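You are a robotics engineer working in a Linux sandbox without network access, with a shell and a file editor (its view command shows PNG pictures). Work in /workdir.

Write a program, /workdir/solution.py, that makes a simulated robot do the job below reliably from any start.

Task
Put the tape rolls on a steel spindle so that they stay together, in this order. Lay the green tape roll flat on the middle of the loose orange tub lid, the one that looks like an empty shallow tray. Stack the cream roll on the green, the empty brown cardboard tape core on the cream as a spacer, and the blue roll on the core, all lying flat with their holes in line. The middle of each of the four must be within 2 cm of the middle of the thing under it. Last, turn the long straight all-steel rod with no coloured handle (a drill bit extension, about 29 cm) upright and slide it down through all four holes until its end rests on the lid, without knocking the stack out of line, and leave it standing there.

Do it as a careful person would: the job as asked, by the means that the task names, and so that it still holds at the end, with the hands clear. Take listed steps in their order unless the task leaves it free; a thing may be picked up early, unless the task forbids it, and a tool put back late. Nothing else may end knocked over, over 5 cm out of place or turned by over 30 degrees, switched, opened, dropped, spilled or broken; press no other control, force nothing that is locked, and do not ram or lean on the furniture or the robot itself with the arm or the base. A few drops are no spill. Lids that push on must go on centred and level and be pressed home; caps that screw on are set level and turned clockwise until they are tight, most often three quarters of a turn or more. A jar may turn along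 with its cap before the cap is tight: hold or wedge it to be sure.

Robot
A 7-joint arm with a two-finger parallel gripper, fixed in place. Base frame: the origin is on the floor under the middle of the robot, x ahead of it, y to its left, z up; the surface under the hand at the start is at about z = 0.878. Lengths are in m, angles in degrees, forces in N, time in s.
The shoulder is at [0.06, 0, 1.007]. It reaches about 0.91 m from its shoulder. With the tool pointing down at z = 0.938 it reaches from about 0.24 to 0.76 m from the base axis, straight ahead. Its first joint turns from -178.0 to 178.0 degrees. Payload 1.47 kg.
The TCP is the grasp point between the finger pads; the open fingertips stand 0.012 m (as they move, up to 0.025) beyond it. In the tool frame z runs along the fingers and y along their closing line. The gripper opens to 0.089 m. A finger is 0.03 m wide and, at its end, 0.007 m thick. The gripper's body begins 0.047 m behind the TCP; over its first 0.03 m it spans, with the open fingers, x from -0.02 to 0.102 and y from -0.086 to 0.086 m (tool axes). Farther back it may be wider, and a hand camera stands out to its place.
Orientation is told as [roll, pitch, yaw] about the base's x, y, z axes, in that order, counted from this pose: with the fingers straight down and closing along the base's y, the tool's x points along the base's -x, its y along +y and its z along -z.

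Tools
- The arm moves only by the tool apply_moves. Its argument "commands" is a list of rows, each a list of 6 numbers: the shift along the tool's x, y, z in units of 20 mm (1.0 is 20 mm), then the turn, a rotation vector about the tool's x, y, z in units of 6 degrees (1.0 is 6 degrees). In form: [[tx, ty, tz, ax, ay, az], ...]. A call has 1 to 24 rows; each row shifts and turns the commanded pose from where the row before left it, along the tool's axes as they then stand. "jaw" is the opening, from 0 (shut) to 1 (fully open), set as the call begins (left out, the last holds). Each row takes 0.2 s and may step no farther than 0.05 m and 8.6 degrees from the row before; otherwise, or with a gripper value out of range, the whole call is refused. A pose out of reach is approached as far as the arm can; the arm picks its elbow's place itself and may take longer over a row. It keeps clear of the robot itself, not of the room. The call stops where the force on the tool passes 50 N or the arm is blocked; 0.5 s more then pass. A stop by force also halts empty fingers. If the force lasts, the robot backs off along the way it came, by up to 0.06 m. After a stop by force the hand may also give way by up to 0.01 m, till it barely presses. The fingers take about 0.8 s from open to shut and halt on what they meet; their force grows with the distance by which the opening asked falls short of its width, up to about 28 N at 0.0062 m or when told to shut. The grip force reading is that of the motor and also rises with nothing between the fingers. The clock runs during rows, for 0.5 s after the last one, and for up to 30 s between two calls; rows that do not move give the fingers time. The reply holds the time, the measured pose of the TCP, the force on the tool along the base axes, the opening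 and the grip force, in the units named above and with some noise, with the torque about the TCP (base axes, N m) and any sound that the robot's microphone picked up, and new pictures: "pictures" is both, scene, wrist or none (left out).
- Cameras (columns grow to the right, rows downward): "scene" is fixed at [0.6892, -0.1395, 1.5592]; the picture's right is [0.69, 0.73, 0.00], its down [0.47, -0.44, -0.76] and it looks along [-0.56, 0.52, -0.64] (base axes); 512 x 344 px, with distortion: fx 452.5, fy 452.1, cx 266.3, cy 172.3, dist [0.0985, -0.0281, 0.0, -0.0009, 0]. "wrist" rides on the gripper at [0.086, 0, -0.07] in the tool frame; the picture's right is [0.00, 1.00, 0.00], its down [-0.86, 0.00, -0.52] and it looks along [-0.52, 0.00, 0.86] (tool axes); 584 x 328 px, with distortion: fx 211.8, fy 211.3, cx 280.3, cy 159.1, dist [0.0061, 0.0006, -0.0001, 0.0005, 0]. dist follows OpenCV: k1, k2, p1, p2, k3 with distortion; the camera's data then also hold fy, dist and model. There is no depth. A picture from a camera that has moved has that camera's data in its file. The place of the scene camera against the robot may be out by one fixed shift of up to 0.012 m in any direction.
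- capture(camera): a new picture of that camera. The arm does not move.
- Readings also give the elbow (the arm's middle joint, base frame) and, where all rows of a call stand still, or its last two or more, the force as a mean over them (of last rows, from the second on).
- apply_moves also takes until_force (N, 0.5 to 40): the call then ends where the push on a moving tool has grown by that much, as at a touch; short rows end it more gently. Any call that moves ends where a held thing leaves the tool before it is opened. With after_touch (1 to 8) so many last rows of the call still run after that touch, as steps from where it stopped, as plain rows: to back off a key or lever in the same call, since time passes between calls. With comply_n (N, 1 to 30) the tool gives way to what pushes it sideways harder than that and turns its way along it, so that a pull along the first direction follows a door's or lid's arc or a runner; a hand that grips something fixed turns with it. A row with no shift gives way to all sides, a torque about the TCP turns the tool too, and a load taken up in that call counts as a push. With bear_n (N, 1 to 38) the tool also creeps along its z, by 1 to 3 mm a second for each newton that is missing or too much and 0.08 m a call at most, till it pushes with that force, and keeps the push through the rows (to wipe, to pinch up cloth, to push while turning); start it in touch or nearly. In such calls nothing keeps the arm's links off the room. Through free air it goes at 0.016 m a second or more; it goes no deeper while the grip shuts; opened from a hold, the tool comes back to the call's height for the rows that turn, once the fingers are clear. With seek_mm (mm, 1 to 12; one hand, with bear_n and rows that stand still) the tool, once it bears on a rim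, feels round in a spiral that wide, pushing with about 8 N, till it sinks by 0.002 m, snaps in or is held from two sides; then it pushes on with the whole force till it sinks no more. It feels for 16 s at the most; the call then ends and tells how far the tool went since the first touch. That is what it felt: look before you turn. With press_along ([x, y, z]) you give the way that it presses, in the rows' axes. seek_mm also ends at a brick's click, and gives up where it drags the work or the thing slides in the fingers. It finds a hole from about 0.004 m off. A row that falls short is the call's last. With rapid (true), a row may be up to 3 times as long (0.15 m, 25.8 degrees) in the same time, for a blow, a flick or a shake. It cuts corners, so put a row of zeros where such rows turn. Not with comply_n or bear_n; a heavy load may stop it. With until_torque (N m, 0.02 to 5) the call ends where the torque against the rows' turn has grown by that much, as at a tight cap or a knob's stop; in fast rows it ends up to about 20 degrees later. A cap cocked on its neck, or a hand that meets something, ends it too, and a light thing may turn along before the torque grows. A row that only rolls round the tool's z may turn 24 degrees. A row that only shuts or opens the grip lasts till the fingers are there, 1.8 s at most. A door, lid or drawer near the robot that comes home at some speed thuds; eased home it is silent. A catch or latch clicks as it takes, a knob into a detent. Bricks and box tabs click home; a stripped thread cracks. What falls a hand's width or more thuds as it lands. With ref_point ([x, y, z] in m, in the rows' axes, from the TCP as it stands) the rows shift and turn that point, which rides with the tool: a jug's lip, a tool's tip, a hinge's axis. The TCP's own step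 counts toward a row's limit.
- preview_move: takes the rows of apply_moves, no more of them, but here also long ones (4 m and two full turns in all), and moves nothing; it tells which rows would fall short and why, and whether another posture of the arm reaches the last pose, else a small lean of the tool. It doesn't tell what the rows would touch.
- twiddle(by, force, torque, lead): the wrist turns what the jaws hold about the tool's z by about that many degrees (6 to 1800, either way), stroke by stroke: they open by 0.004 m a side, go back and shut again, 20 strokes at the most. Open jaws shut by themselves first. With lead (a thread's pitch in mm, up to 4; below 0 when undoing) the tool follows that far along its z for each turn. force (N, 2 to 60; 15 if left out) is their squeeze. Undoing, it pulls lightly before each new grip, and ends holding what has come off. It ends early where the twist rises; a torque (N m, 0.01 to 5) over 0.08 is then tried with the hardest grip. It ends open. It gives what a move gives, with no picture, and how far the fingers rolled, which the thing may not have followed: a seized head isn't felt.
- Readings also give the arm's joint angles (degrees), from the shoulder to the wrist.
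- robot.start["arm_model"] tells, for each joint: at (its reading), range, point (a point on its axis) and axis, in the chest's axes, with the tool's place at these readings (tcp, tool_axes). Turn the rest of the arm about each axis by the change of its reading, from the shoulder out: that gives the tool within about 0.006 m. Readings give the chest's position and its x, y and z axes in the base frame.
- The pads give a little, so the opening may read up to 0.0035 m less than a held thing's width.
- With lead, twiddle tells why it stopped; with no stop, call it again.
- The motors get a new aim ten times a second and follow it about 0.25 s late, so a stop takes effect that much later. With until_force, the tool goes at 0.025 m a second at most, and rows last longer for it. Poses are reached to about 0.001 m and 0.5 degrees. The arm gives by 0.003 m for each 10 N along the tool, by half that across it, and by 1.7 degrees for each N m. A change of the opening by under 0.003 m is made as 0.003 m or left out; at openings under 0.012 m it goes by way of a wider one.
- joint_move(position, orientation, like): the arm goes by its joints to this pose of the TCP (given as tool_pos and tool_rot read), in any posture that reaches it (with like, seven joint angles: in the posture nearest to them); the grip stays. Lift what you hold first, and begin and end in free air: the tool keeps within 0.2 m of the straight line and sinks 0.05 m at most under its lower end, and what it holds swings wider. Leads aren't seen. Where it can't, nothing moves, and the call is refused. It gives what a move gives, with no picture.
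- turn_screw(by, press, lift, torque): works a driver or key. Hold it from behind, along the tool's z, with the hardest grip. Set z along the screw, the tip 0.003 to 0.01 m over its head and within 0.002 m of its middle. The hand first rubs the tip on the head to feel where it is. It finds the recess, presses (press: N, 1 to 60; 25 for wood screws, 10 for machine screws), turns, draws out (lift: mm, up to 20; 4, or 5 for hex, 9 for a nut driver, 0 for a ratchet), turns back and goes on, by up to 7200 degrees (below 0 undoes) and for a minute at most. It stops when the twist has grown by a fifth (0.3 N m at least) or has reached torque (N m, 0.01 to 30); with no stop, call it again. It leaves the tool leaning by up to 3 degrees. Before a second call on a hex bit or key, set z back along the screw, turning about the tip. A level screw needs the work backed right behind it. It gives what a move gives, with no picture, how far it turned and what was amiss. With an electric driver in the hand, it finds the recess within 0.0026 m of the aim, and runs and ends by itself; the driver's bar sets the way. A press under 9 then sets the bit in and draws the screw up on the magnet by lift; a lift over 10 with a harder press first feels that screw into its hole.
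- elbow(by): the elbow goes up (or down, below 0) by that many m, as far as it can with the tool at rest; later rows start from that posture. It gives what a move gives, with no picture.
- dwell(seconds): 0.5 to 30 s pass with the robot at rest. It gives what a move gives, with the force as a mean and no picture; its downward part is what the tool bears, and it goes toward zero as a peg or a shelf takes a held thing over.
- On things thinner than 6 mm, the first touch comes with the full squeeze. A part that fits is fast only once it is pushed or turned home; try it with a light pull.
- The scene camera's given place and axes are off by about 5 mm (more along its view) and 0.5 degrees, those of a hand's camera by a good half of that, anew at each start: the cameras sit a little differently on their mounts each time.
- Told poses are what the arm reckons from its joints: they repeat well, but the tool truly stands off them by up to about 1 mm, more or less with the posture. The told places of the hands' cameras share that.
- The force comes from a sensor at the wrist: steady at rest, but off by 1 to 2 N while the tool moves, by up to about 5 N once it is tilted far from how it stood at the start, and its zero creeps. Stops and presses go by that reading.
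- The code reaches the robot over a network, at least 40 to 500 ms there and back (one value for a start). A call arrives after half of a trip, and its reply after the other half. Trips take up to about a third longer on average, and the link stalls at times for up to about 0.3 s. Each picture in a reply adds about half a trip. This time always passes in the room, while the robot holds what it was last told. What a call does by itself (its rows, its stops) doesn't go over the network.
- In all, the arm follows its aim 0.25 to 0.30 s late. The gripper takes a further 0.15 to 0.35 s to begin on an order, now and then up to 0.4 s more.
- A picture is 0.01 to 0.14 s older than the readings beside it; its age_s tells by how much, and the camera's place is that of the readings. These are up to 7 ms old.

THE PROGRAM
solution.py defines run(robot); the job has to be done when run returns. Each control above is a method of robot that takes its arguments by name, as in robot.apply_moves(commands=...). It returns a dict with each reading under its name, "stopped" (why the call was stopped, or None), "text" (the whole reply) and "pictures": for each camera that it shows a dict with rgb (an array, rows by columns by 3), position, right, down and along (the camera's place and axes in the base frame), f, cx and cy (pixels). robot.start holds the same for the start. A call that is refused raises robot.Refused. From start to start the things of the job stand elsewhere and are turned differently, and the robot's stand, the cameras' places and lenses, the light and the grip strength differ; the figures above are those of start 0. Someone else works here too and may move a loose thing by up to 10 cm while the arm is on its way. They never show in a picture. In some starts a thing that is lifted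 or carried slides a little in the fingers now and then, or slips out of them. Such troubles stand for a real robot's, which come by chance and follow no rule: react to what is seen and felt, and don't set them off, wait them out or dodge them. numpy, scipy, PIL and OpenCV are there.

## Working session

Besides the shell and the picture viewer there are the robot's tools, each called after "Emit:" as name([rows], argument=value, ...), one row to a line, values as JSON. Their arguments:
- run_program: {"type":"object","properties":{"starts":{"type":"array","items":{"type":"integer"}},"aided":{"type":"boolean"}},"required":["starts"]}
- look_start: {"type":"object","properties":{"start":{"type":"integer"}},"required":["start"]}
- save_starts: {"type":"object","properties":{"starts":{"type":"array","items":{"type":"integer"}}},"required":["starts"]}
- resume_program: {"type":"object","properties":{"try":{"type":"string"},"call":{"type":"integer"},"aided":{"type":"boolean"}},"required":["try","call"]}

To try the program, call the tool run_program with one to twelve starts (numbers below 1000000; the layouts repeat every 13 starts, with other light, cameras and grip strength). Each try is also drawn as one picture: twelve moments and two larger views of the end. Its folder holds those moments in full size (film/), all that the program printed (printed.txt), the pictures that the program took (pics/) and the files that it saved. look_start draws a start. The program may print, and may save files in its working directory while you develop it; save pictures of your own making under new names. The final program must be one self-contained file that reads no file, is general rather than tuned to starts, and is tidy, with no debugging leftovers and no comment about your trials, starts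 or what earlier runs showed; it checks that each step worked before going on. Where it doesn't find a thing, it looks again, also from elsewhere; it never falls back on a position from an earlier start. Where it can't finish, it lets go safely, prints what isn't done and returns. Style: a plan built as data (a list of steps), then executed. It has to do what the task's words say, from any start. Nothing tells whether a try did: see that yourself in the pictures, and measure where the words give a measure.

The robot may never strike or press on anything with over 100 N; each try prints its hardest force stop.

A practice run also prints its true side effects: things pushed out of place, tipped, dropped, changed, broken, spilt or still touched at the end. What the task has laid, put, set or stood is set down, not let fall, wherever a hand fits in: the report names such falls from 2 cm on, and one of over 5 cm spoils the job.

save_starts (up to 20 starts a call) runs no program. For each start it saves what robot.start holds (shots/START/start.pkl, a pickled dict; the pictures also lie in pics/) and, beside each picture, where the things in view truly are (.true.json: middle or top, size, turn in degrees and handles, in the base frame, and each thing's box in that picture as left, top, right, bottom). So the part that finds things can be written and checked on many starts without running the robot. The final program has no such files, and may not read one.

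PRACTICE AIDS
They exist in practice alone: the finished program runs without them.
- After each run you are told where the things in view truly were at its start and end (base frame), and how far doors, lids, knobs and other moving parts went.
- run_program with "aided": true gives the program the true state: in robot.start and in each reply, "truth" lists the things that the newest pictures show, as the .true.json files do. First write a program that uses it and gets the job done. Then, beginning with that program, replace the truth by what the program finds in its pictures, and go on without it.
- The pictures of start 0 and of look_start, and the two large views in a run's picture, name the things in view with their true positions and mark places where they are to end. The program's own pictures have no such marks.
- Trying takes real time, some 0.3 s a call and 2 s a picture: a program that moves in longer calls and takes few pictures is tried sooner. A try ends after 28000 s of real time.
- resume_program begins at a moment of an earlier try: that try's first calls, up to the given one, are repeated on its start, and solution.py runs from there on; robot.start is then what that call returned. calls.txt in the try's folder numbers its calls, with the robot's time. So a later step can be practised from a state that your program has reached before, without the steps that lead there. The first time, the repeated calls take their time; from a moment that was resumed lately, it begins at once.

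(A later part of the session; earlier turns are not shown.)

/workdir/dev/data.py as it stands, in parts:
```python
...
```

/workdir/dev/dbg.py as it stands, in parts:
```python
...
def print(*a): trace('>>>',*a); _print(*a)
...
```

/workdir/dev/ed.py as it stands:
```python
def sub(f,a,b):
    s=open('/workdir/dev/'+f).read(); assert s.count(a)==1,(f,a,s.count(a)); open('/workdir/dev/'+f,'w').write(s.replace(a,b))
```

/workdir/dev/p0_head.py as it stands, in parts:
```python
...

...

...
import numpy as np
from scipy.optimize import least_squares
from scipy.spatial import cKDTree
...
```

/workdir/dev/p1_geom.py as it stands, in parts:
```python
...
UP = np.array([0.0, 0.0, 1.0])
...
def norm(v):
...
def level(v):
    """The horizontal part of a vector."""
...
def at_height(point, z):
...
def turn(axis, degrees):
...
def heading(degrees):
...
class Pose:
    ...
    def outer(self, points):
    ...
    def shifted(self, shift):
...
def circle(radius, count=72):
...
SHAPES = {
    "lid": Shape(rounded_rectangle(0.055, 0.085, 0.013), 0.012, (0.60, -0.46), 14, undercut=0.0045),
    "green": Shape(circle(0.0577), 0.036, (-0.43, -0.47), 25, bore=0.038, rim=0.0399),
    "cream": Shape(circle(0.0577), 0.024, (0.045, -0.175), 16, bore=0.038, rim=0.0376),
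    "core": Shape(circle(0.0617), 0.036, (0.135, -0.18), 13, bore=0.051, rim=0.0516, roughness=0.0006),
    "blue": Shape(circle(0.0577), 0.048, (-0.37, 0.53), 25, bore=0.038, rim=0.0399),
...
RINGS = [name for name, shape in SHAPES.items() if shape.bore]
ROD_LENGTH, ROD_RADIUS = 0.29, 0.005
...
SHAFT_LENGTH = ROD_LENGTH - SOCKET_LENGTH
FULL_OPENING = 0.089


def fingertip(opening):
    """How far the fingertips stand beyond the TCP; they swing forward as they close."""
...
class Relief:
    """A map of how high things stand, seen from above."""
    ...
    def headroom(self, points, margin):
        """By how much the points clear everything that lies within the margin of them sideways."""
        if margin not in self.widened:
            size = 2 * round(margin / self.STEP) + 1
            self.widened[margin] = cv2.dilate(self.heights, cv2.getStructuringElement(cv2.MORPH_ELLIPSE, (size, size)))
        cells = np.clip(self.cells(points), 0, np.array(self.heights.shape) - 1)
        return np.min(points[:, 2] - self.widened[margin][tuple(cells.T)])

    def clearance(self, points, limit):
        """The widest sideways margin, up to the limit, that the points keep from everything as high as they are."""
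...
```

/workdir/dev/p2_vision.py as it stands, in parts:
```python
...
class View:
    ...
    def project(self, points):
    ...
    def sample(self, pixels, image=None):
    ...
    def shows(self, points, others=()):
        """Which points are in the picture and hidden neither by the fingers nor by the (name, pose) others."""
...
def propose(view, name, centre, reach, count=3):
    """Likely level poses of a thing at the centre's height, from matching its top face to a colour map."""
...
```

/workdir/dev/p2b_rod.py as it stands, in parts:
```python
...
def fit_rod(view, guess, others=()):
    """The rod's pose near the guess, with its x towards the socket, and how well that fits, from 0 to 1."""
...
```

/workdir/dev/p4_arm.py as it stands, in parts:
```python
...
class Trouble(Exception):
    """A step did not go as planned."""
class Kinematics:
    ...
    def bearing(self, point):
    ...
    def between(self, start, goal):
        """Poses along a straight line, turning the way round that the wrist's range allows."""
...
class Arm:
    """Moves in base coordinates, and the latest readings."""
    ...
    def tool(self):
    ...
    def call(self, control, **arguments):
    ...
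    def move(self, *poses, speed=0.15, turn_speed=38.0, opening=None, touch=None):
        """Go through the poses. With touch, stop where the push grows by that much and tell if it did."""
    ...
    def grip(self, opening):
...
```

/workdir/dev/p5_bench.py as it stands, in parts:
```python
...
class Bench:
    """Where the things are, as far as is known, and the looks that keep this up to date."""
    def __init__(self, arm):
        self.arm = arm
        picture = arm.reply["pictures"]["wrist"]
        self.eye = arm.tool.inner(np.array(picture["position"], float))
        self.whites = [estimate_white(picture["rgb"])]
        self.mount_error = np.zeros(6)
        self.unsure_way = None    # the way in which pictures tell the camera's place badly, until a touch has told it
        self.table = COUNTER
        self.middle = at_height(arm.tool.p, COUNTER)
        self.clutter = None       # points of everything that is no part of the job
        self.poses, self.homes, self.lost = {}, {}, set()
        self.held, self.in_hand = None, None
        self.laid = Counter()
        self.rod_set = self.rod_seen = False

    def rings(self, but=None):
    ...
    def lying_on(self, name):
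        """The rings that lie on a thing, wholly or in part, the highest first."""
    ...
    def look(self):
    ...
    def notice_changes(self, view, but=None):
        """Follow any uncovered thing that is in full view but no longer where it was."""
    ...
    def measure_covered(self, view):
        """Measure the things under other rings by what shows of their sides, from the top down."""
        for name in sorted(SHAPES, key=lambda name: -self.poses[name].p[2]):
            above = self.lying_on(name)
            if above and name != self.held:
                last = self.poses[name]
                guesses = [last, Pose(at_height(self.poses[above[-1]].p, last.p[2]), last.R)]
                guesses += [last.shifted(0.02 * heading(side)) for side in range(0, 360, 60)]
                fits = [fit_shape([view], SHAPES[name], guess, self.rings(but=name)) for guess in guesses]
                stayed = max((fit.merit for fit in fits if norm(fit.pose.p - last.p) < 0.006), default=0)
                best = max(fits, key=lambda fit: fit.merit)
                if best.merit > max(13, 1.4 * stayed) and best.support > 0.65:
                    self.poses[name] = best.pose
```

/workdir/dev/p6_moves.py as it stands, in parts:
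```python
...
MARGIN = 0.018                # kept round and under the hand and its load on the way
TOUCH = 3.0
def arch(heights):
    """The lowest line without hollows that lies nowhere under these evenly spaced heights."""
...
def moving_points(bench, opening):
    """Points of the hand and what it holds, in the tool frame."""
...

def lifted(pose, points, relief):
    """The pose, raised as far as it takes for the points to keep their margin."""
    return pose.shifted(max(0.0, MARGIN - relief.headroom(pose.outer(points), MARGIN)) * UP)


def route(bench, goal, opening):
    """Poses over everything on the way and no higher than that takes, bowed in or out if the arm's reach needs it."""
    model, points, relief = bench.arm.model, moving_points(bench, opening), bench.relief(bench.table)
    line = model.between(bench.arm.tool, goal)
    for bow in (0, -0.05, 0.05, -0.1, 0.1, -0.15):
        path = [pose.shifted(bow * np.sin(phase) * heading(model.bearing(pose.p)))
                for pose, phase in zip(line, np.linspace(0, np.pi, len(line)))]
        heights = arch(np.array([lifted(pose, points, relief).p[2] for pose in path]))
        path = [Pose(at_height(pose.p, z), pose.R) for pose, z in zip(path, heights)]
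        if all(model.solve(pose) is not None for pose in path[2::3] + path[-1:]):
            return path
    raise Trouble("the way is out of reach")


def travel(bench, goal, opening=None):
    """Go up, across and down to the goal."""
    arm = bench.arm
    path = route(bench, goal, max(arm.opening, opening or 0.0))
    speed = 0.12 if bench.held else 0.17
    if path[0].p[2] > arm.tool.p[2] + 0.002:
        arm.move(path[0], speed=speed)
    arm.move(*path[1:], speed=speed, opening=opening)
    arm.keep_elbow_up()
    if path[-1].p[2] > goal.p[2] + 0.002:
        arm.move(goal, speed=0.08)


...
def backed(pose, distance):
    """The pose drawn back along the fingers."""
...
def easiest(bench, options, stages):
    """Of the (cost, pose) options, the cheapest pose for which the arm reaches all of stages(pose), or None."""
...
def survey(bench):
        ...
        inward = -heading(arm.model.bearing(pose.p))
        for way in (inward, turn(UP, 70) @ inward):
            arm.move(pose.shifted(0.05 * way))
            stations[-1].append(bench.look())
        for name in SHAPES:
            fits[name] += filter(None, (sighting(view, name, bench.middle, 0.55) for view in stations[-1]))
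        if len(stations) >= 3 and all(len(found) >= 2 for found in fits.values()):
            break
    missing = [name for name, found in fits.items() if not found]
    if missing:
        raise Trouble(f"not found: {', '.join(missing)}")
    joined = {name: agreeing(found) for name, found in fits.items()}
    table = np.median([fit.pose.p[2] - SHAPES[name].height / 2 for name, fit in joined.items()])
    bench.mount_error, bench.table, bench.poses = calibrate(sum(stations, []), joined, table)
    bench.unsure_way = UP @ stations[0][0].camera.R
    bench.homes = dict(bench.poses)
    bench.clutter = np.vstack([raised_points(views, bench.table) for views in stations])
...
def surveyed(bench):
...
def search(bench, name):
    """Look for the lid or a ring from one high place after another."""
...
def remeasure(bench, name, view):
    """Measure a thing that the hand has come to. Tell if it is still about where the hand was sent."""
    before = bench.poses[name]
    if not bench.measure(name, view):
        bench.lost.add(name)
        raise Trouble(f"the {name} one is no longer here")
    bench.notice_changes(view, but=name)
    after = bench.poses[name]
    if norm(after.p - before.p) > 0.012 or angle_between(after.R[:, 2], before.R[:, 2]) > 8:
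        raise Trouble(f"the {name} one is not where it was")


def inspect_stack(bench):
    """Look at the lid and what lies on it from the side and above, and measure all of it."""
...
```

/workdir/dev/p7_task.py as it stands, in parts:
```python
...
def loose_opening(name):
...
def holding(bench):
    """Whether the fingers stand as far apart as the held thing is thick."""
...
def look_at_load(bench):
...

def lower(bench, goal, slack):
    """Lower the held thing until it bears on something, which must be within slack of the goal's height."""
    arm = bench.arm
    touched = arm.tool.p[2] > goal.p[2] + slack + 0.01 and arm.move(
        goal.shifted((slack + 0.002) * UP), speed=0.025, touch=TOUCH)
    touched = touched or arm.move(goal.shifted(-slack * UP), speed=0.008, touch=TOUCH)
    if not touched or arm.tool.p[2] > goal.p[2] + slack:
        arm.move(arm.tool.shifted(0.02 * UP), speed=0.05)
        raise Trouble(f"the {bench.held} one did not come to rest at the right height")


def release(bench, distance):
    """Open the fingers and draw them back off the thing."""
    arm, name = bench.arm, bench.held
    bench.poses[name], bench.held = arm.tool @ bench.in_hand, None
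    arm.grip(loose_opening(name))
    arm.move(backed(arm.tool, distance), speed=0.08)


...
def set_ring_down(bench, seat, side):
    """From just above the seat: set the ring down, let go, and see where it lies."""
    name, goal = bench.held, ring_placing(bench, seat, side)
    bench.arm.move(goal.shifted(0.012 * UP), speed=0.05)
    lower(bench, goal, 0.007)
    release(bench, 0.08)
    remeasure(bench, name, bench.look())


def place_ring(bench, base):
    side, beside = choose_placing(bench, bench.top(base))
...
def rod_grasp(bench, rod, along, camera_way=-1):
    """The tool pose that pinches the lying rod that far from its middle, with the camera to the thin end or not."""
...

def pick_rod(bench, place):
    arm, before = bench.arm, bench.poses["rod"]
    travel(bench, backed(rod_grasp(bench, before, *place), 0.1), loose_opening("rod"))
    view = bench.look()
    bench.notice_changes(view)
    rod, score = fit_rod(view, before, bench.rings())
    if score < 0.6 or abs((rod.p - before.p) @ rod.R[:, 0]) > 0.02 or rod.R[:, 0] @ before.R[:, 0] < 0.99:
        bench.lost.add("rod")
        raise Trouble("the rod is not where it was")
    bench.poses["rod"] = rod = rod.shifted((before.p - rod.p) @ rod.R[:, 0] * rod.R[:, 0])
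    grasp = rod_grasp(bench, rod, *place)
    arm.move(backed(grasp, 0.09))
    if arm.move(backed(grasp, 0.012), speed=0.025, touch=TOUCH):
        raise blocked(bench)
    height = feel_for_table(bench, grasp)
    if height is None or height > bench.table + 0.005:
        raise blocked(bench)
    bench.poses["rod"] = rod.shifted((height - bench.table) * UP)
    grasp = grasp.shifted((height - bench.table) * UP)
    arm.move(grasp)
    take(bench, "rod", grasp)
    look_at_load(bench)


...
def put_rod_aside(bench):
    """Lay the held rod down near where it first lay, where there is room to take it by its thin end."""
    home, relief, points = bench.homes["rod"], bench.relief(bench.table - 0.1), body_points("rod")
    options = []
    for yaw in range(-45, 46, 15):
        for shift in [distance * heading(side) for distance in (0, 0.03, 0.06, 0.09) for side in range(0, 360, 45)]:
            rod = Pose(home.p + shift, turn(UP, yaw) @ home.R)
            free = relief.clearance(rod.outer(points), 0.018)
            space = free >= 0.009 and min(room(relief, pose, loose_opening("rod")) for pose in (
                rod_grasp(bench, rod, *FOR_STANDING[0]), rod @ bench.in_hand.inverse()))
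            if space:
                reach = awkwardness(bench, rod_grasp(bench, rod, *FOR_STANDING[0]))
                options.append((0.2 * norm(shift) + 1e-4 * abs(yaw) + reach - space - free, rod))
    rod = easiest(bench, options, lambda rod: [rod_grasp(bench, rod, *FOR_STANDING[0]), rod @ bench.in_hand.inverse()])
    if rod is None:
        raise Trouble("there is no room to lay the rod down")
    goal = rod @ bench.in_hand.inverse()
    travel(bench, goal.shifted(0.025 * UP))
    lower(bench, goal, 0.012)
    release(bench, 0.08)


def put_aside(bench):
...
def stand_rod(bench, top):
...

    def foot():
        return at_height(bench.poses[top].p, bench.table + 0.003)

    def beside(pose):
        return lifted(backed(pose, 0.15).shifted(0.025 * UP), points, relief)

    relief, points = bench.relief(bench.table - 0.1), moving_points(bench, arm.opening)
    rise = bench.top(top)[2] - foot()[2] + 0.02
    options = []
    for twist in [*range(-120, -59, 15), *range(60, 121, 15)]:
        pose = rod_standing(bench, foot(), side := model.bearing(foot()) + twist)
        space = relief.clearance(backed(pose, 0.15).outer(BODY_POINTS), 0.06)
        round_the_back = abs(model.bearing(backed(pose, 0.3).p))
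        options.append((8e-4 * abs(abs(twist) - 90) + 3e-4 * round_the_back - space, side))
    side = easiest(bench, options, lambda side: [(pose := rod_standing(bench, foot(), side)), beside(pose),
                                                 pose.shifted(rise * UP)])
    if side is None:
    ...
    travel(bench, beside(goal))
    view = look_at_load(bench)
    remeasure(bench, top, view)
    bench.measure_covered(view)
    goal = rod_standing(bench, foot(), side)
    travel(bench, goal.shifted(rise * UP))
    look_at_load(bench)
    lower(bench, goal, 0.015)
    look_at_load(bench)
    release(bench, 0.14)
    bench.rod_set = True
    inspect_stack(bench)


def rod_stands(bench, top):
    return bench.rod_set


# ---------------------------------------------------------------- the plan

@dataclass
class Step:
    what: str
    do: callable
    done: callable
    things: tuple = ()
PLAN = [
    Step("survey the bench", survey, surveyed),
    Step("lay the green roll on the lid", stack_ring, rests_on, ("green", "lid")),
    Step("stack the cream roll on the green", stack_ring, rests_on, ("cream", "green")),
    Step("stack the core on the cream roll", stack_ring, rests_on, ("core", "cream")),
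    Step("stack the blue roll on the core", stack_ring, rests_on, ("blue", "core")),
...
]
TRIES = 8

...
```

```bash
cd /workdir/dev; cat p2_vision.py p2b_rod.py; cat lg.py; ls /workdir /workdir/runs | head -80
```

```text
# ---------------------------------------------------------------- pictures

def estimate_white(rgb):
    """The tint (red, green, blue) of the bright, nearly grey parts of a picture."""
    logs = np.log(rgb.reshape(-1, 3)[::3] + 4.0)
    bright = logs[(logs[:, 1] > np.percentile(logs[:, 1], 70)) & (logs.max(axis=1) < np.log(254))]
    tint = np.zeros(3)
    for reach in (0.3, 0.15, 0.08):
        grey = bright[np.abs(bright - bright[:, 1:2] - tint).max(axis=1) < reach]
        if len(grey) > 50:
            tint = np.median(grey - grey[:, 1:2], axis=0)
    return np.exp(tint)


class View:
    """A white-balanced picture, scaled so that its bright parts are 1, with its camera and, for the hand camera, the hand."""

    def __init__(self, picture, white, mount_error, tool=None, opening=0.0):
        self.tool, self.opening = tool, opening
        axes = np.array([picture["right"], picture["down"], picture["along"]], float).T
        self.told = Pose(np.array(picture["position"], float), Rotation.from_matrix(axes).as_matrix())
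        self.correct(mount_error)
        self.focal = np.array([picture["f"], picture.get("fy", picture["f"])])
        self.middle = np.array([picture["cx"], picture["cy"]])
        self.distortion = np.array(picture.get("dist", np.zeros(5)), float)
        self.size = np.array(picture["rgb"].shape[1::-1])
        image = (cv2.GaussianBlur(picture["rgb"].astype(np.float32), (0, 0), 0.7) + 4) / white
        self.image = (image / np.percentile(image.mean(axis=2), 90)).astype(np.float32)

    def correct(self, mount_error):
        self.camera = self.told @ Pose(mount_error[:3], spin(mount_error[3:]))

    def project(self, points):
        local = self.camera.inner(points)
        ahead = local[..., 2] > 0.02
        x, y = np.moveaxis(local[..., :2] / np.maximum(local[..., 2:], 0.02), -1, 0)
        k1, k2, p1, p2, k3 = self.distortion
        r2 = x * x + y * y
        near = np.minimum(r2, 1.5 * norm(self.size / 2 / self.focal) ** 2)
        gain = 1 + near * (k1 + near * (k2 + near * k3))
        bent = np.stack([x * gain + 2 * p1 * x * y + p2 * (r2 + 2 * x * x),
                         y * gain + 2 * p2 * x * y + p1 * (r2 + 2 * y * y)], axis=-1)
        return np.where(ahead[..., None], bent * self.focal + self.middle, -1000.0)

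    def rays(self, pixels):
        matrix = np.array([[self.focal[0], 0, self.middle[0]], [0, self.focal[1], self.middle[1]], [0, 0, 1]])
        flat = cv2.undistortPoints(np.asarray(pixels, float).reshape(-1, 1, 2), matrix, self.distortion)[:, 0]
        return unit(np.c_[flat, np.ones(len(flat))] @ self.camera.R.T)

    def pixels_per_metre(self, points):
        return self.focal[0] / np.maximum(self.camera.inner(points)[..., 2], 0.02)

    def sample(self, pixels, image=None):
        pixels = pixels.astype(np.float32)
        return cv2.remap(self.image if image is None else image, pixels[..., 0], pixels[..., 1],
                         cv2.INTER_LINEAR, borderMode=cv2.BORDER_REPLICATE)

    def shows(self, points, others=()):
        """Which points are in the picture and hidden neither by the fingers nor by the (name, pose) others."""
        pixels = self.project(points)
        seen = np.all((pixels > 3) & (pixels < self.size - 4), axis=-1)
        if self.tool is not None:
            eye = self.tool.inner(self.camera.p)
            ray = self.tool.inner(points) - eye + 1e-9
            for low, high in finger_boxes(self.opening):
                a, b = (low - 0.001 - eye) / ray, (high + 0.001 - eye) / ray
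                seen &= np.maximum(np.minimum(a, b).max(axis=-1), 0) > np.minimum(np.maximum(a, b).min(axis=-1), 1)
            seen &= pixels[..., 1] < 0.92 * self.size[1]
        for name, pose in others:
            seen &= ~ring_hides(SHAPES[name], pose.inner(self.camera.p), pose.inner(points))
        return seen

    def overhead(self, centre, reach, step):
        """The points of a level square about the centre, and their pixels."""
        axis = np.arange(-reach, reach + step / 2, step)
        points = centre + np.stack([*np.meshgrid(axis, axis), np.zeros((len(axis), len(axis)))], axis=-1)
        return points, self.project(points)


def ring_hides(shape, eye, points):
    """Which points lie behind a ring as seen from the eye, all in the ring's frame."""
    hidden = np.zeros(points.shape[:-1], bool)
    if shape.bore:
        for z in np.linspace(-0.45, 0.5, 6) * shape.height:
            part = (z - eye[2]) / (points[..., 2] - eye[2] + 1e-9)
            radius = norm(eye[:2] + part[..., None] * (points[..., :2] - eye[:2]))
            hidden |= (points[..., 2] < z - 0.004) & (z < eye[2]) & (radius > shape.bore - 0.001) & (
                radius < shape.radius + 0.002)
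    return hidden


def likeness(colours, shape):
    """How much these colours look like the shape's, from 0 to 1."""
    a, b = np.log(colours[..., 0] / colours[..., 1]), np.log(colours[..., 2] / colours[..., 1])
    off_hue = wrap(np.degrees(np.arctan2(b, a)) - heading_of(shape.colour)) / shape.hue_spread
    strength = np.hypot(a, b) / np.hypot(*shape.colour)
    return (np.exp(-0.5 * off_hue ** 2) * ramp(strength, 0.25, 0.7) * (1 - ramp(strength, 2.2, 3.0))
            * ramp(colours.mean(axis=-1), 0.13, 0.2)).astype(np.float32)


# ---------------------------------------------------------------- fitting outlines

CONTRAST = np.array([[0.12, 1, 0], [0.12, -1, -1], [0.12, 0, 1]])      # brightness counts less than colour


@dataclass
class Edges:
    """Points of a shape's outline (own frame), each with the edge found for it in one view."""
    view: View
    points: np.ndarray
    pixels: np.ndarray
    normals: np.ndarray
    noise: np.ndarray
    expected: int

    def misfit(self, pose):
        return np.sum((self.view.project(pose.outer(self.points)) - self.pixels) * self.normals, axis=1) / self.noise


@dataclass
class Fit:
    pose: Pose
    edges: list
    support: float = 0.0      # the share of the visible outline that lies on edges
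    count: int = 0

    @property
    def good(self):
        return self.support > 0.6 and self.count >= 30

    @property
    def merit(self):
        return self.support * self.count


def find_edges(view, shape, pose, reach, others):
    """Search across the silhouette and the rim of the bore, up to reach from where the pose puts them."""
    points, normals = shape.outline, shape.normals
    wall_seen = np.sum((pose.inner(view.camera.p) - points) * normals, axis=1) > 0
    points = points + np.where(wall_seen, shape.undercut - shape.height / 2, shape.height / 2)[:, None] * UP
    if shape.bore:
        points = np.vstack([points, shape.outline * shape.rim / shape.radius + shape.height / 2 * UP])
        normals = np.vstack([normals, -normals])
    seen = view.shows(pose.outer(points), others)
    points, normals = points[seen], normals[seen]
    if len(points) < 8:
        return Edges(view, np.zeros((0, 3)), np.zeros((0, 2)), np.zeros((0, 2)), np.zeros(0), len(points))
    pixels = view.project(pose.outer(points))
    along = unit(view.project(pose.outer(points + 0.0005 * np.cross(UP, normals))) - pixels)
    across = along[:, ::-1] * [1, -1]
    across *= np.sign(np.sum((view.project(pose.outer(points + 0.0005 * normals)) - pixels) * across, axis=1))[:, None]
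    scale = view.pixels_per_metre(pose.outer(points))
    span = np.maximum(reach * scale, 2.5)[:, None]
    offsets = np.arange(-np.ceil(span.max()) - 3, np.ceil(span.max()) + 3.1, 0.5)
    line = pixels[:, None] + offsets[:, None] * across[:, None]
    colours = np.mean([view.sample(line + side * along[:, None]) for side in (-1.2, 0, 1.2)], axis=0)
    own = likeness(colours, shape)
    contrast = norm((colours[:, 7:-3] - colours[:, 3:-7]) @ CONTRAST)
    inside, outside, offsets = own[:, 1:-9], own[:, 9:-1], offsets[5:-5]
    score = inside * (1 - 0.6 * outside) * contrast / (contrast + 0.06)
    peak = np.zeros(score.shape, bool)
    peak[:, 1:-1] = (contrast[:, 1:-1] >= contrast[:, :-2]) & (contrast[:, 1:-1] > contrast[:, 2:])
    score = score * peak * (contrast > 0.015) * (np.abs(offsets) <= span)
    best = np.clip(np.argmax(score * np.exp(-(offsets / span) ** 2), axis=1), 1, len(offsets) - 2)
    rows = np.arange(len(points))
    before, top, after = (contrast[rows, best + k] for k in (-1, 0, 1))
    offset = offsets[best] + 0.25 * np.clip((before - after) / (before - 2 * top + after - 1e-9), -1, 1)
    found = score[rows, best] > 0.04
    noise = np.hypot(0.35, shape.roughness * scale)
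    return Edges(view, points[found], (pixels + offset[:, None] * across)[found], across[found], noise[found],
                 len(points))


def fit_shape(views, shape, guess, others=(), reach=0.012, height_spread=0.002, tilt_spread=0.5):
    """Move the guess until the outline lies on edges, keeping its height and tilt within their spreads."""
    spread = np.array([0.03, 0.03, height_spread, *np.radians([tilt_spread, tilt_spread, 30])]) / 4
    change, edges = np.zeros(6), []
    for share in (1.0, 0.7, 0.45, 0.3, 0.2, 0.15):
        edges = [find_edges(view, shape, guess.nudged(change), reach * share, others) for view in views]
        if sum(len(e.points) for e in edges) < 12:
            return Fit(guess, edges)

        def misfit(c):
            pose = guess.nudged(c)
            return np.concatenate([e.misfit(pose) for e in edges])

        slope = np.stack([misfit(change + 1e-5 * d) - misfit(change) for d in np.eye(6)], axis=1) / 1e-5
        for _ in range(4):
            error = misfit(change)
            weight = 1 / (1 + (error / max(1.5, 1.5 * np.median(np.abs(error)))) ** 2) ** 2
            change = change - np.linalg.solve(slope.T * weight @ slope + np.diag(spread ** -2),
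                                              slope.T * weight @ error + change / spread ** 2)
    pose = guess.nudged(change)
    count = int(sum(np.sum(np.abs(e.misfit(pose)) < 2.5) for e in edges))
    return Fit(pose, edges, count / max(sum(e.expected for e in edges), 1), count)


def top_face(shape):
    """Points on the top of a shape, in its own frame."""
    share = (1 + shape.bore / shape.radius) / 2 if shape.bore else 0.8
    return shape.outline * share + shape.height / 2 * UP


def has_own_colour(views, name, pose, others=()):
    """Whether the top face at this pose looks more like this thing than like any other."""
    points = pose.outer(top_face(SHAPES[name]))
    colours = np.vstack([view.sample(view.project(points)[None])[0][view.shows(points, others)] for view in views])
    if len(colours) < 10:
        return False
    votes = {other: likeness(colours, shape).mean() for other, shape in SHAPES.items()}
    return votes[name] > 0.35 and max(votes, key=votes.get) == name


def propose(view, name, centre, reach, count=3):
    """Likely level poses of a thing at the centre's height, from matching its top face to a colour map."""
    shape, step = SHAPES[name], 0.003
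    points, pixels = view.overhead(centre + shape.height / 2 * UP, reach + 0.1, step)
    own = likeness(view.sample(pixels), shape) * np.all((pixels > 0) & (pixels < view.size), axis=-1)
    axis = np.arange(-35, 36) * step
    x, y = np.meshgrid(axis, axis)
    yaws = [0] if shape.bore else range(0, 180, 10)
    scores = []
    for yaw in yaws:
        if shape.bore:
            outside, hole = np.hypot(x, y) - shape.radius, np.hypot(x, y) < shape.bore - 0.008
            face = (outside < 0) & (np.hypot(x, y) > shape.rim)
        else:
            local = np.abs(np.dstack([x, y, 0 * x]) @ turn(UP, yaw)) - shape.outline.max(axis=0)
            outside = local[..., :2].max(axis=-1)
            face, hole = outside < 0, np.zeros(x.shape, bool)
        around = (outside > 0.004) & (outside < 0.018)
        kernel = face / face.sum() - 0.5 * around / around.sum() - 0.5 * hole / max(hole.sum(), 1)
        scores.append(cv2.filter2D(own.astype(np.float32), -1, kernel.astype(np.float32),
                                   borderType=cv2.BORDER_CONSTANT))
    score = np.max(scores, axis=0) * (norm(level(points - centre)) <= reach)
    poses = []
    while len(poses) < count and score.max() > 0.12:
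        best = np.unravel_index(np.argmax(score), score.shape)
        yaw = yaws[int(np.argmax([s[best] for s in scores]))]
        poses.append(Pose(at_height(points[best], centre[2]), turn(UP, yaw)))
        score[norm(points - points[best]) < 0.02] = 0
    return poses


def best_fit(views, name, guesses, others=(), **freedom):
    """The best supported fit of the right colour from these guesses, or None."""
    best = None
    for guess in guesses:
        fit = fit_shape(views, SHAPES[name], guess, others, **freedom)
        if fit.good and has_own_colour(views, name, fit.pose, others):
            if best is None or fit.merit > best.merit:
                best = fit
            if best.support > 0.85 and best.count > 60:
                break
    return best




# ---------------------------------------------------------------- finding the rod

ACROSS_ROD = np.arange(-26, 27) * 0.001


def bar_marks(brightness, step):
    """How much each cell looks like part of a thin dark bar that runs along the rows, on a light ground."""
    half, gap = round(0.005 / step), round(0.013 / step)
    smooth = cv2.blur(brightness, (round(0.008 / step) | 1, 1))
    across = np.ones((2 * half + 1, 1), np.uint8)
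    light = cv2.dilate(smooth, across)
    ground = np.minimum(np.roll(light, gap, 0), np.roll(light, -gap, 0))
    depth = 1 - cv2.erode(smooth, across) / np.maximum(ground, 0.01)
    return ramp(depth, 0.08, 0.25) * ramp(ground, 0.35, 0.6)


def propose_rod(views, centre, reach, others=(), count=5):
    """Likely level poses of the rod at the centre's height: bars of its length that end where it would."""
    step = 0.002
    layers = []
    for view in views:
        points, pixels = view.overhead(centre, reach + 0.2, step)
        layers.append(np.dstack([view.sample(pixels).mean(axis=2), view.shows(points, others)]).astype(np.float32))
    size, length, stub = len(points), round(ROD_LENGTH / step), round(0.04 / step)
    middle = np.full(2, (size - 1) / 2)
    near = norm(points - centre) <= reach
    found = []
    for yaw in np.arange(0, 180, 2.0):
        R = turn(UP, yaw)
        warp = np.c_[R[:2, :2], middle - R[:2, :2] @ middle]
        turned = [cv2.warpAffine(layer, warp, (size, size), flags=cv2.INTER_LINEAR | cv2.WARP_INVERSE_MAP)
                  for layer in layers]
        marks = sum(bar_marks(layer[..., 0], step) * layer[..., 1] for layer in turned)
        marks = (marks / np.maximum(sum(layer[..., 1] for layer in turned), 1)).astype(np.float32)
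        beyond, shift = cv2.blur(marks, (stub, 3)), (length + stub) // 2 + 3
        score = cv2.blur(marks, (length, 3)) - 0.2 * (np.roll(beyond, shift, 1) + np.roll(beyond, -shift, 1))
        best = np.unravel_index(np.argmax(score * near), score.shape)
        found.append((score[best], Pose(centre + R @ (points[best] - centre), R)))
    poses = []
    for score, pose in sorted(found, key=lambda pair: -pair[0]):
        if score > 0.45 and all(norm(pose.p - other.p) > 0.04 or abs(pose.R[:, 0] @ other.R[:, 0]) < 0.98
                                for other in poses):
            poses.append(pose)
    return poses[:count]


def rod_strip(view, pose, along, others):
    """Brightness on a grid round the rod's axis, a column for each place along it, and which columns are in view."""
    points = pose.outer(np.stack(np.broadcast_arrays(along, ACROSS_ROD[:, None], 0.0), axis=-1))
    return view.sample(view.project(points)).mean(axis=2), view.shows(pose.outer(along[:, None] * [1, 0, 0]), others)


def align_rod(view, guess, others):
    """The guess turned along the bar that it lies on and shifted onto its line of shine, or None."""
    options = []
    for yaw in np.arange(-6, 6.1, 0.4):
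        pose = Pose(guess.p, turn(UP, yaw) @ guess.R)
        strip, seen = rod_strip(view, pose, np.arange(-0.11, 0.09, 0.002), others)
        if seen.sum() >= 30:
            slopes = np.median(np.diff(np.log(strip[:, seen]), axis=0), axis=1)
            options.append((slopes @ slopes, pose, np.r_[0, np.cumsum(slopes)]))
    if not options:
        return None
    _, pose, profile = max(options, key=lambda option: option[0])
    shine = cv2.morphologyEx(profile[:, None], cv2.MORPH_TOPHAT, np.ones((11, 1), np.uint8))[:, 0]
    darkest = ACROSS_ROD[np.argmin(profile)]
    score = np.convolve(shine, np.hanning(9), "same") * (np.abs(ACROSS_ROD - darkest) < 0.014) - 0.02 * profile
    return pose.shifted(ACROSS_ROD[np.argmax(score)] * pose.R[:, 1])


def fit_rod(view, guess, others=()):
    """The rod's pose near the guess, with its x towards the socket, and how well that fits, from 0 to 1."""
    pose = align_rod(view, guess, others)
    if pose is None:
        return guess, 0.0
    along = np.arange(-240, 241) * 0.001
    strip, seen = rod_strip(view, pose, along, others)
    bar = bar_marks(strip, 0.001)[np.abs(ACROSS_ROD) < 0.010].max(axis=0) * seen
    axis = np.log(strip[np.abs(ACROSS_ROD) < 0.0035]).mean(axis=0)[None]
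    notch = ramp(cv2.morphologyEx(axis, cv2.MORPH_BLACKHAT, np.ones((1, 25), np.uint8))[0], 0.1, 0.7) * seen

    def score(choice):
        shoulder, side = choice
        place = (along - along[shoulder]) * side
        shaft, socket, before = ((place > low) & (place <= high) for low, high in (
            (-SHAFT_LENGTH, -0.015), (0, SOCKET_LENGTH), (-SHAFT_LENGTH - 0.04, -SHAFT_LENGTH - 0.01)))
        return (0.55 * np.mean((bar * (1 - notch))[shaft]) + 0.15 * bar[socket].mean() + 0.3 * notch[shoulder]
                - 0.15 * bar[before].mean())

    choices = [(i, np.sign(along[i])) for i in np.flatnonzero(np.abs(np.abs(along) - 0.105) < 0.055)]
    shoulder, side = max(choices, key=score)
    middle = pose.p + (along[shoulder] + side * (SOCKET_LENGTH - ROD_LENGTH / 2)) * pose.R[:, 0]
    return Pose(middle, turn(UP, heading_of(side * pose.R[:, 0]))), score((shoulder, side))
from data import *
import time,glob,sys
exec(''.join(open('/workdir/dev/'+f).read() for f in ['p0_head.py','p1_geom.py','p2_vision.py','p2b_rod.py','p3_scene.py','p4_arm.py','p5_bench.py','p6_moves.py','p7_task.py']))
np.set_printoptions(suppress=True,linewidth=170,precision=1)
def tool_of(r): return Pose(np.array(r['tool_pos']),Rotation.from_euler('xyz',r['tool_rot'],degrees=True).as_matrix()@TOOL_DOWN)
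class Run:
    def __init__(s,name):
        s.dir=glob.glob('/workdir/runs/'+name)[-1]; s.L=pickle.load(open(s.dir+'/log.pkl','rb'))
        s.clutter,s.poses,s.table,s.err=pickle.load(open(s.dir+'/bench.pkl','rb'))
        for l in open(s.dir+'/trace.txt'):
            if l.startswith('     table'): s.err=np.array(l[l.index('[')+1:l.index(']')].split(),float); s.table=float(l.split()[1]); break
        s.looks=[i for i,(t,k,r) in enumerate(s.L) if 'wrist' in (r.get('pictures') or {})]
        s.white=np.median([estimate_white(s.L[i][2]['pictures']['wrist']['rgb']) for i in s.looks[:11]],0)
    def view(s,i):
        r=s.L[i][2]; return View(r['pictures']['wrist'],s.white,s.err,tool_of(r),max(r['width'],0))
    def truth(s,i):
        T={}
        for t,k,r in s.L[:i+1]:
            for x in r.get('truth') or []: T[key(x)]=x
        return T
    def pose(s,i,n):
        t=s.truth(i)[n]; return Pose(np.array(t['centre']),turn(UP,t['yaw']))
    def rgb(s,i): return s.L[i][2]['pictures']['wrist']['rgb'][...,::-1].copy()
def draw(im,fit,k=2,gain=0):
    for e in fit.edges:
        m=e.misfit(fit.pose)
        for px,mm,n,sg in zip(e.pixels,m,e.normals,e.noise):
            a=tuple(np.round((px+0.5)*k-0.5).astype(int))
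            cv2.circle(im,a,1,(255,255,0) if abs(mm)<2.5 else (0,0,255),-1)
            if gain: cv2.line(im,a,tuple(np.round((px-gain*mm*sg*n+0.5)*k-0.5).astype(int)),(255,0,255),1)
def save(ims,cols):
    ims=list(ims)
    while len(ims)%cols: ims.append(np.zeros_like(ims[0]))
    cv2.imwrite('/workdir/v/a.png',np.vstack([np.hstack(ims[i:i+cols]) for i in range(0,len(ims),cols)]))
class FakeArm: pass
def fake_bench(r,i,held=None):
    b=Bench.__new__(Bench); b.arm=FakeArm(); b.arm.tool=tool_of(r.L[i][2]); b.arm.model=Kinematics(r.L[0][2]); b.arm.opening=r.L[i][2]['width']; b.arm.reply=r.L[i][2]
    b.table=r.table; b.clutter=r.clutter; b.lost=set(); b.held=held; b.laid=Counter(); b.mount_error=r.err
    T=r.truth(i); b.poses={n:(r.pose(i,n) if n in T else Pose(*r.poses[n])) for n in SHAPES}; b.homes={n:Pose(*r.poses[n]) for n in SHAPES}
    if held: b.in_hand=b.arm.tool.inverse()@b.poses[held] if held!='rod' else None
    return b
/workdir:
dev
mont.py
pics
runs
shots
solution.py
start0
v

/workdir/runs:
002_start0
005_start1
005_start10
005_start11
005_start17
005_start18
005_start4
005_start7
005_start9
006_start0
007_start0
008_start1
008_start2
008_start3
008_start4
009_start3
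009_start5
009_start6
009_start7
009_start8
009_start9
010_start10
010_start11
010_start12
010_start13
010_start14
010_start15
010_start8
010_start9
```

```bash
cd /workdir/dev; mkdir -p old1; cp p*.py dbg.py old1/; cat > e1.py <<'EOF'
from ed import sub
# 1. routes
sub('p6_moves.py', '''def lifted(pose, points, relief):
    """The pose, raised as far as it takes for the points to keep their margin."""
    return pose.shifted(max(0.0, MARGIN - relief.headroom(pose.outer(points), MARGIN)) * UP)
''', '''def lifted(pose, points, relief, sideways=MARGIN):
    """The pose, raised as far as it takes for the points to keep their margin."""
    return pose.shifted(max(0.0, MARGIN - relief.headroom(pose.outer(points), sideways)) * UP)
''')
s=open('p6_moves.py').read()
a=s.index('def route('); b=s.index('def travel(')
s=s[:a]+'''def route(bench, goal, opening):
    """The lowest way to the goal that the arm reaches, straight or bowed to a side, over all that stands about."""
    model, points, relief = bench.arm.model, moving_points(bench, opening), bench.relief(bench.table)
    line = model.between(bench.arm.tool, goal)
    margins = max(relief.clearance(line[0].outer(points), MARGIN), 0.003) + 0.003 * np.arange(len(line))
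    margins[-1] = MARGIN
    bows = [np.zeros(3), -0.15 * heading(model.bearing(goal.p))]
    bows += [size * heading(side) for size in (0.04, 0.1) for side in range(0, 360, 45)]
    options = []
    for bow in bows:
        if norm(bow) > 0.01 * len(line):
            continue
        path = [pose.shifted(np.sin(phase) * bow) for pose, phase in zip(line, np.linspace(0, np.pi, len(line)))]
        heights = np.array([lifted(pose, points, relief, min(round(margin, 3), MARGIN)).p[2]
                            for pose, margin in zip(path, margins)])
        lifts = np.maximum(maximum_filter1d(np.where(heights > [pose.p[2] for pose in path], heights, 0), 3), heights)
        heights = arch(lifts)
        options.append((heights.mean() + 0.4 * norm(bow),
                        [Pose(at_height(pose.p, z), pose.R) for pose, z in zip(path, heights)]))
    path = easiest(bench, options, lambda path: path[2::3] + path[-1:])
    if path is None:
        raise Trouble("the way is out of reach")
    return path


'''+s[b:]
open('p6_moves.py','w').write(s)
sub('p0_head.py','from scipy.optimize','from scipy.ndimage import maximum_filter1d\nfrom scipy.optimize')
EOF
python e1.py; cat t14.py | head -40; ls
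```

```text
from lg import *
for d in sorted(glob.glob('/workdir/runs/0[01][0689]_*')):
    if not glob.glob(d+'/bench.pkl'): continue
    r=Run(d.split('/')[-1]); out=[]
    for i in r.looks:
        tag=r.L[i][0]
        if not('inspect' in tag or ('find_rod' in tag and r.L[i][2]['tool_pos'][2]>1.2)): continue
        v=r.view(i); b=fake_bench(r,i); b.measure('blue',v); shape=SHAPES['blue']
        points=b.poses['blue'].outer(circle((shape.radius+shape.rim)/2,300)+shape.height/2*UP)
        c=v.sample(v.project(points)[None])[0]; seen=v.shows(points)
        s=np.log(c/c[:,1:2])[:,[0,2]]@unit(np.array(shape.colour)); s=s/np.median(s)
        out.append('%s seen %d min %.2f n<.5 %d n<.65 %d n<.8 %d'%(tag[10:17],seen.sum(),s[seen].min(),(s[seen]<.5).sum(),(s[seen]<.65).sum(),(s[seen]<.8).sum()))
    print(d[-10:],' | '.join(out))
build.sh
data.py
dbg.py
e1.py
ed.py
exp1_body.py
exp2.py
kin.py
lg.py
old1
p0_head.py
p1_geom.py
p2_vision.py
p2b_rod.py
p3_scene.py
p4_arm.py
p5_bench.py
p6_moves.py
p7_task.py
t1.py
t10.py
t11.py
t12.py
t13.py
t14.py
t2.py
t3.py
t4.py
t5.py
t6.py
t7.py
t8.py
t9.py
x1.py
```

```bash
cd /workdir/dev; cat > e2.py <<'EOF'
from ed import sub
sub('p0_head.py','from scipy.ndimage import maximum_filter1d\n','')
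s=open('p6_moves.py').read()
a=s.index('    options = []\n    for bow in bows:'); b=s.index('    path = easiest(bench, options, lambda path')
s=s[:a]+'''    options = []
    for bow in [bow for bow in bows if norm(bow) < 0.01 * len(line)]:
        path = [pose.shifted(np.sin(phase) * bow) for pose, phase in zip(line, np.linspace(0, np.pi, len(line)))]
        heights = np.array([lifted(pose, points, relief, margin).p[2] for pose, margin in zip(path, margins)])
        heights = arch(np.maximum(heights, np.r_[heights[1:], 0]))
        options.append((heights.mean() + 0.4 * norm(bow),
                        [Pose(at_height(pose.p, z), pose.R) for pose, z in zip(path, heights)]))
'''+s[b:]
s=s.replace('''    margins = max(relief.clearance(line[0].outer(points), MARGIN), 0.003) + 0.003 * np.arange(len(line))
    margins[-1] = MARGIN
''','''    # The start may be a tight place, so the margin grows from what there is.
    tight = max(relief.clearance(line[0].outer(points), MARGIN), Relief.STEP)
    margins = [min(tight + Relief.STEP * step, MARGIN) for step in range(len(line) - 1)] + [MARGIN]
''')
open('p6_moves.py','w').write(s)
sub('p1_geom.py','''        if margin not in self.widened:
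            size = 2 * round(margin / self.STEP) + 1
            self.widened[margin] = cv2.dilate(self.heights, cv2.getStructuringElement(cv2.MORPH_ELLIPSE, (size, size)))
''','''        size = 2 * round(margin / self.STEP) + 1
        if size not in self.widened:
            self.widened[size] = cv2.dilate(self.heights, cv2.getStructuringElement(cv2.MORPH_ELLIPSE, (size, size)))
''')
sub('p1_geom.py','self.widened[margin][tuple','self.widened[size][tuple')

# 2. touchdown
s=open('p7_task.py').read()
a=s.index('def lower('); b=s.index('def release(')
s=s[:a]+'''def lower(bench, goal, early, late):
    """Lower the held thing until it bears on something, which must be between early over the goal and late under it."""
    arm, near = bench.arm, goal.shifted(0.007 * UP)
    touched = arm.tool.p[2] > near.p[2] + 0.008 and arm.move(near, speed=0.025, touch=TOUCH)
    touched = touched or arm.move(goal.shifted(-late * UP), speed=0.005, touch=TOUCH)
    if not touched or arm.tool.p[2] > goal.p[2] + early:
        arm.move(arm.tool.shifted(0.02 * UP), speed=0.05)
        raise Trouble(f"{title(bench.held)} did not come to rest at the right height")


'''+s[b:]
open('p7_task.py','w').write(s)
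sub('p7_task.py','lower(bench, goal, 0.007)','lower(bench, goal, 0.007, 0.007)')
sub('p7_task.py','lower(bench, goal, 0.012)','lower(bench, goal, 0.015, 0.012)')
sub('p7_task.py','lower(bench, goal, 0.015)\n','lower(bench, goal, 0.035, 0.012)\n')
sub('p7_task.py','foot()[2] + 0.02\n','foot()[2] + 0.035\n')
EOF
python e2.py; grep -n '" \?the {\|f"' p*.py
```

```text
p2_vision.py:23:        self.focal = np.array([picture["f"], picture.get("fy", picture["f"])])
p4_arm.py:88:            raise Trouble(f"{control} was refused: {refusal}") from refusal
p4_arm.py:120:                raise Trouble(f"the move ended early: {stopped}")
p4_arm.py:133:            raise Trouble(f"the move ended early: {stopped}")
p5_bench.py:140:            raise Trouble(f"the {name} ring is not seen in the fingers")
p6_moves.py:137:        raise Trouble(f"not found: {', '.join(missing)}")
p6_moves.py:165:    raise Trouble(f"the {name} one is not found")
p6_moves.py:173:        raise Trouble(f"the {name} one is no longer here")
p6_moves.py:177:        raise Trouble(f"the {name} one is not where it was")
p7_task.py:52:        raise Trouble(f"the fingers did not close on the {name} one")
p7_task.py:58:        raise Trouble(f"the {bench.held} one has left the fingers")
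p7_task.py:72:        raise Trouble(f"{title(bench.held)} did not come to rest at the right height")
p7_task.py:100:        raise Trouble(f"there is no room to take the {name} ring")
p7_task.py:138:        raise Trouble(f"there is no room to set the {bench.held} ring down")
p7_task.py:157:        raise Trouble(f"the {base} one is not where it was")
p7_task.py:422:            print(f"{step.what}: {trouble}")
```

```bash
cd /workdir/dev; cat > e3.py <<'EOF'
from ed import sub
sub('p1_geom.py','''FULL_OPENING = 0.089
''','''FULL_OPENING = 0.089
TITLES = {"lid": "the lid", "green": "the green roll", "cream": "the cream roll", "core": "the core",
          "blue": "the blue roll", "rod": "the rod"}
''')
import re
for f in ['p5_bench.py','p6_moves.py','p7_task.py']:
    s=open(f).read()
    s=re.sub(r'the \{([a-z_.]+)\} (one|ring)',r'{TITLES[\1]}',s)
    s=s.replace('{title(bench.held)}','{TITLES[bench.held]}')
    open(f,'w').write(s)
sub('p6_moves.py','''    missing = [name for name, found''','''    missing = [TITLES[name] for name, found''')

# covered things
sub('p5_bench.py','''                guesses += [last.shifted(0.02 * heading(side)) for side in range(0, 360, 60)]
''','''                guesses += [last.shifted(0.02 * heading(side)) for side in range(0, 360, 60)]
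                guesses += propose(view, name, last.p, 0.12, count=2) if name == "lid" else []
''')
sub('p7_task.py','''    release(bench, 0.08)
    remeasure(bench, name, bench.look())
''','''    release(bench, 0.08)
    view = bench.look()
    remeasure(bench, name, view)
    bench.measure_covered(view)
''')
sub('p7_task.py','''    view = look_at_load(bench)
    remeasure(bench, top, view)
    bench.measure_covered(view)
''','''    remeasure(bench, top, look_at_load(bench))
''')
sub('p6_moves.py','''    """Measure a thing that the hand has come to. Tell if it is still about where the hand was sent."""''',
 '''    """Measure a thing that the hand has come to; it must still be about where the hand was sent."""''')

# second look at the rod
s=open('p7_task.py').read()
a=s.index('def pick_rod('); b=s.index('    if arm.move(backed(grasp, 0.012), speed=0.025')
s=s[:a]+'''def remeasure_rod(bench, view):
    """Measure the rod across its length from over the grasp; it must still be about where the hand was sent."""
    before = bench.poses["rod"]
    bench.notice_changes(view)
    rod, score = fit_rod(view, before, bench.rings())
    if score < 0.6 or abs((rod.p - before.p) @ rod.R[:, 0]) > 0.02 or rod.R[:, 0] @ before.R[:, 0] < 0.99:
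        bench.lost.add("rod")
        raise Trouble("the rod is not where it was")
    bench.poses["rod"] = rod.shifted((before.p - rod.p) @ rod.R[:, 0] * rod.R[:, 0])


def pick_rod(bench, place):
    arm = bench.arm
    travel(bench, backed(rod_grasp(bench, bench.poses["rod"], *place), 0.1), loose_opening("rod"))
    remeasure_rod(bench, bench.look())
    arm.move(backed(rod_grasp(bench, bench.poses["rod"], *place), 0.05), speed=0.08)
    remeasure_rod(bench, bench.look())
    rod = bench.poses["rod"]
    grasp = rod_grasp(bench, rod, *place)
    arm.move(backed(grasp, 0.05))
'''+s[b:]
s=s.replace('''    release(bench, 0.14)
    bench.rod_set = True
    inspect_stack(bench)


def rod_stands(bench, top):
    return bench.rod_set
''','''    release(bench, 0.14)
    check_rod(bench, top)


def check_rod(bench, top):
    """Look at the stack for the rod rising out of it."""
    view = inspect_stack(bench)
    bench.rod_in = top not in bench.lost and rod_crosses(view, top, bench.poses[top])
    if not bench.rod_in:
        bench.lost.add("rod")
        raise Trouble("the rod is not seen in the holes")


def rod_stands(bench, top):
    return bench.rod_in
''')
a=s.index('TRIES = 8')
s=s[:a]+'''TRIES = 7


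def undone(bench):
    return [step for step in PLAN if not step.done(bench, *step.things)]


def recover(bench):
    """After trouble: get the empty hand clear and, if a thing has fallen, see where everything lies now."""
    arm, top = bench.arm, RINGS[-1]
    if not surveyed(bench) or (bench.held and holding(bench)):
        return
    fallen, bench.held = bench.held, None
    if fallen:
        bench.lost.add(fallen)
        arm.call("dwell", seconds=2.0)
    in_holes = fallen == "rod" and norm(level(arm.tool.p - bench.poses[top].p)) < 0.05
    if in_holes or arm.tool.p[2] < bench.table + 0.06:
        arm.grip(max(arm.opening, 0.036))
        arm.move(backed(arm.tool, 0.14 if in_holes else 0.06), speed=0.08)
    if in_holes:
        bench.poses["rod"] = Pose(at_height(bench.poses[top].p, bench.table + ROD_LENGTH / 2), turn([0, 1, 0], 90))
        check_rod(bench, top)
    elif fallen:
        if fallen in RINGS:
            search(bench, fallen)
        if bench.lying_on("lid"):
            inspect_stack(bench)


def give_up(bench):
    """Put down whatever is held, at a free place or else straight down, and draw the hand back."""
    if bench.held and holding(bench):
        with suppress(Trouble):
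            put_aside(bench)
    if bench.held and holding(bench):
        with suppress(Trouble):
            bench.arm.move(Pose(at_height(bench.arm.tool.p, bench.table), bench.arm.tool.R), speed=0.02, touch=TOUCH)
            release(bench, 0.08)


def run(robot):
    bench, tries = Bench(Arm(robot)), Counter()
    while (steps := undone(bench)) and tries[steps[0].what] < TRIES and not bench.rod_in:
        step = steps[0]
        tries[step.what] += 1
        try:
            step.do(bench, *step.things)
        except Trouble as trouble:
            print(f"{step.what}: {trouble}")
            try:
                recover(bench)
            except Trouble as more:
                print(f"{step.what}: {more}")
    give_up(bench)
    left = [step.what for step in undone(bench)]
    print("Not done: " + "; ".join(left) if left else "Done.")
'''
open('p7_task.py','w').write(s)
sub('p5_bench.py','self.rod_set = self.rod_seen = False','self.rod_in = False')
open('p2b_rod.py','a').write('''

def rod_crosses(view, name, pose):
    """Whether something narrow and colourless hides a part of a ring's top, as a rod that rises out of it does."""
    shape = SHAPES[name]
    points = pose.outer(circle((shape.radius + shape.rim) / 2, 300) + shape.height / 2 * UP)
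    colours = view.sample(view.project(points)[None])[0][view.shows(points)]
    strength = np.log(colours / colours[:, 1:2])[:, [0, 2]] @ np.array(shape.colour)
    return len(colours) > 150 and 3 <= np.sum(strength < 0.55 * np.median(strength)) <= 60
''')
EOF
python e3.py; ./build.sh dbg.py
```

```text
1695 ../solution.py
```

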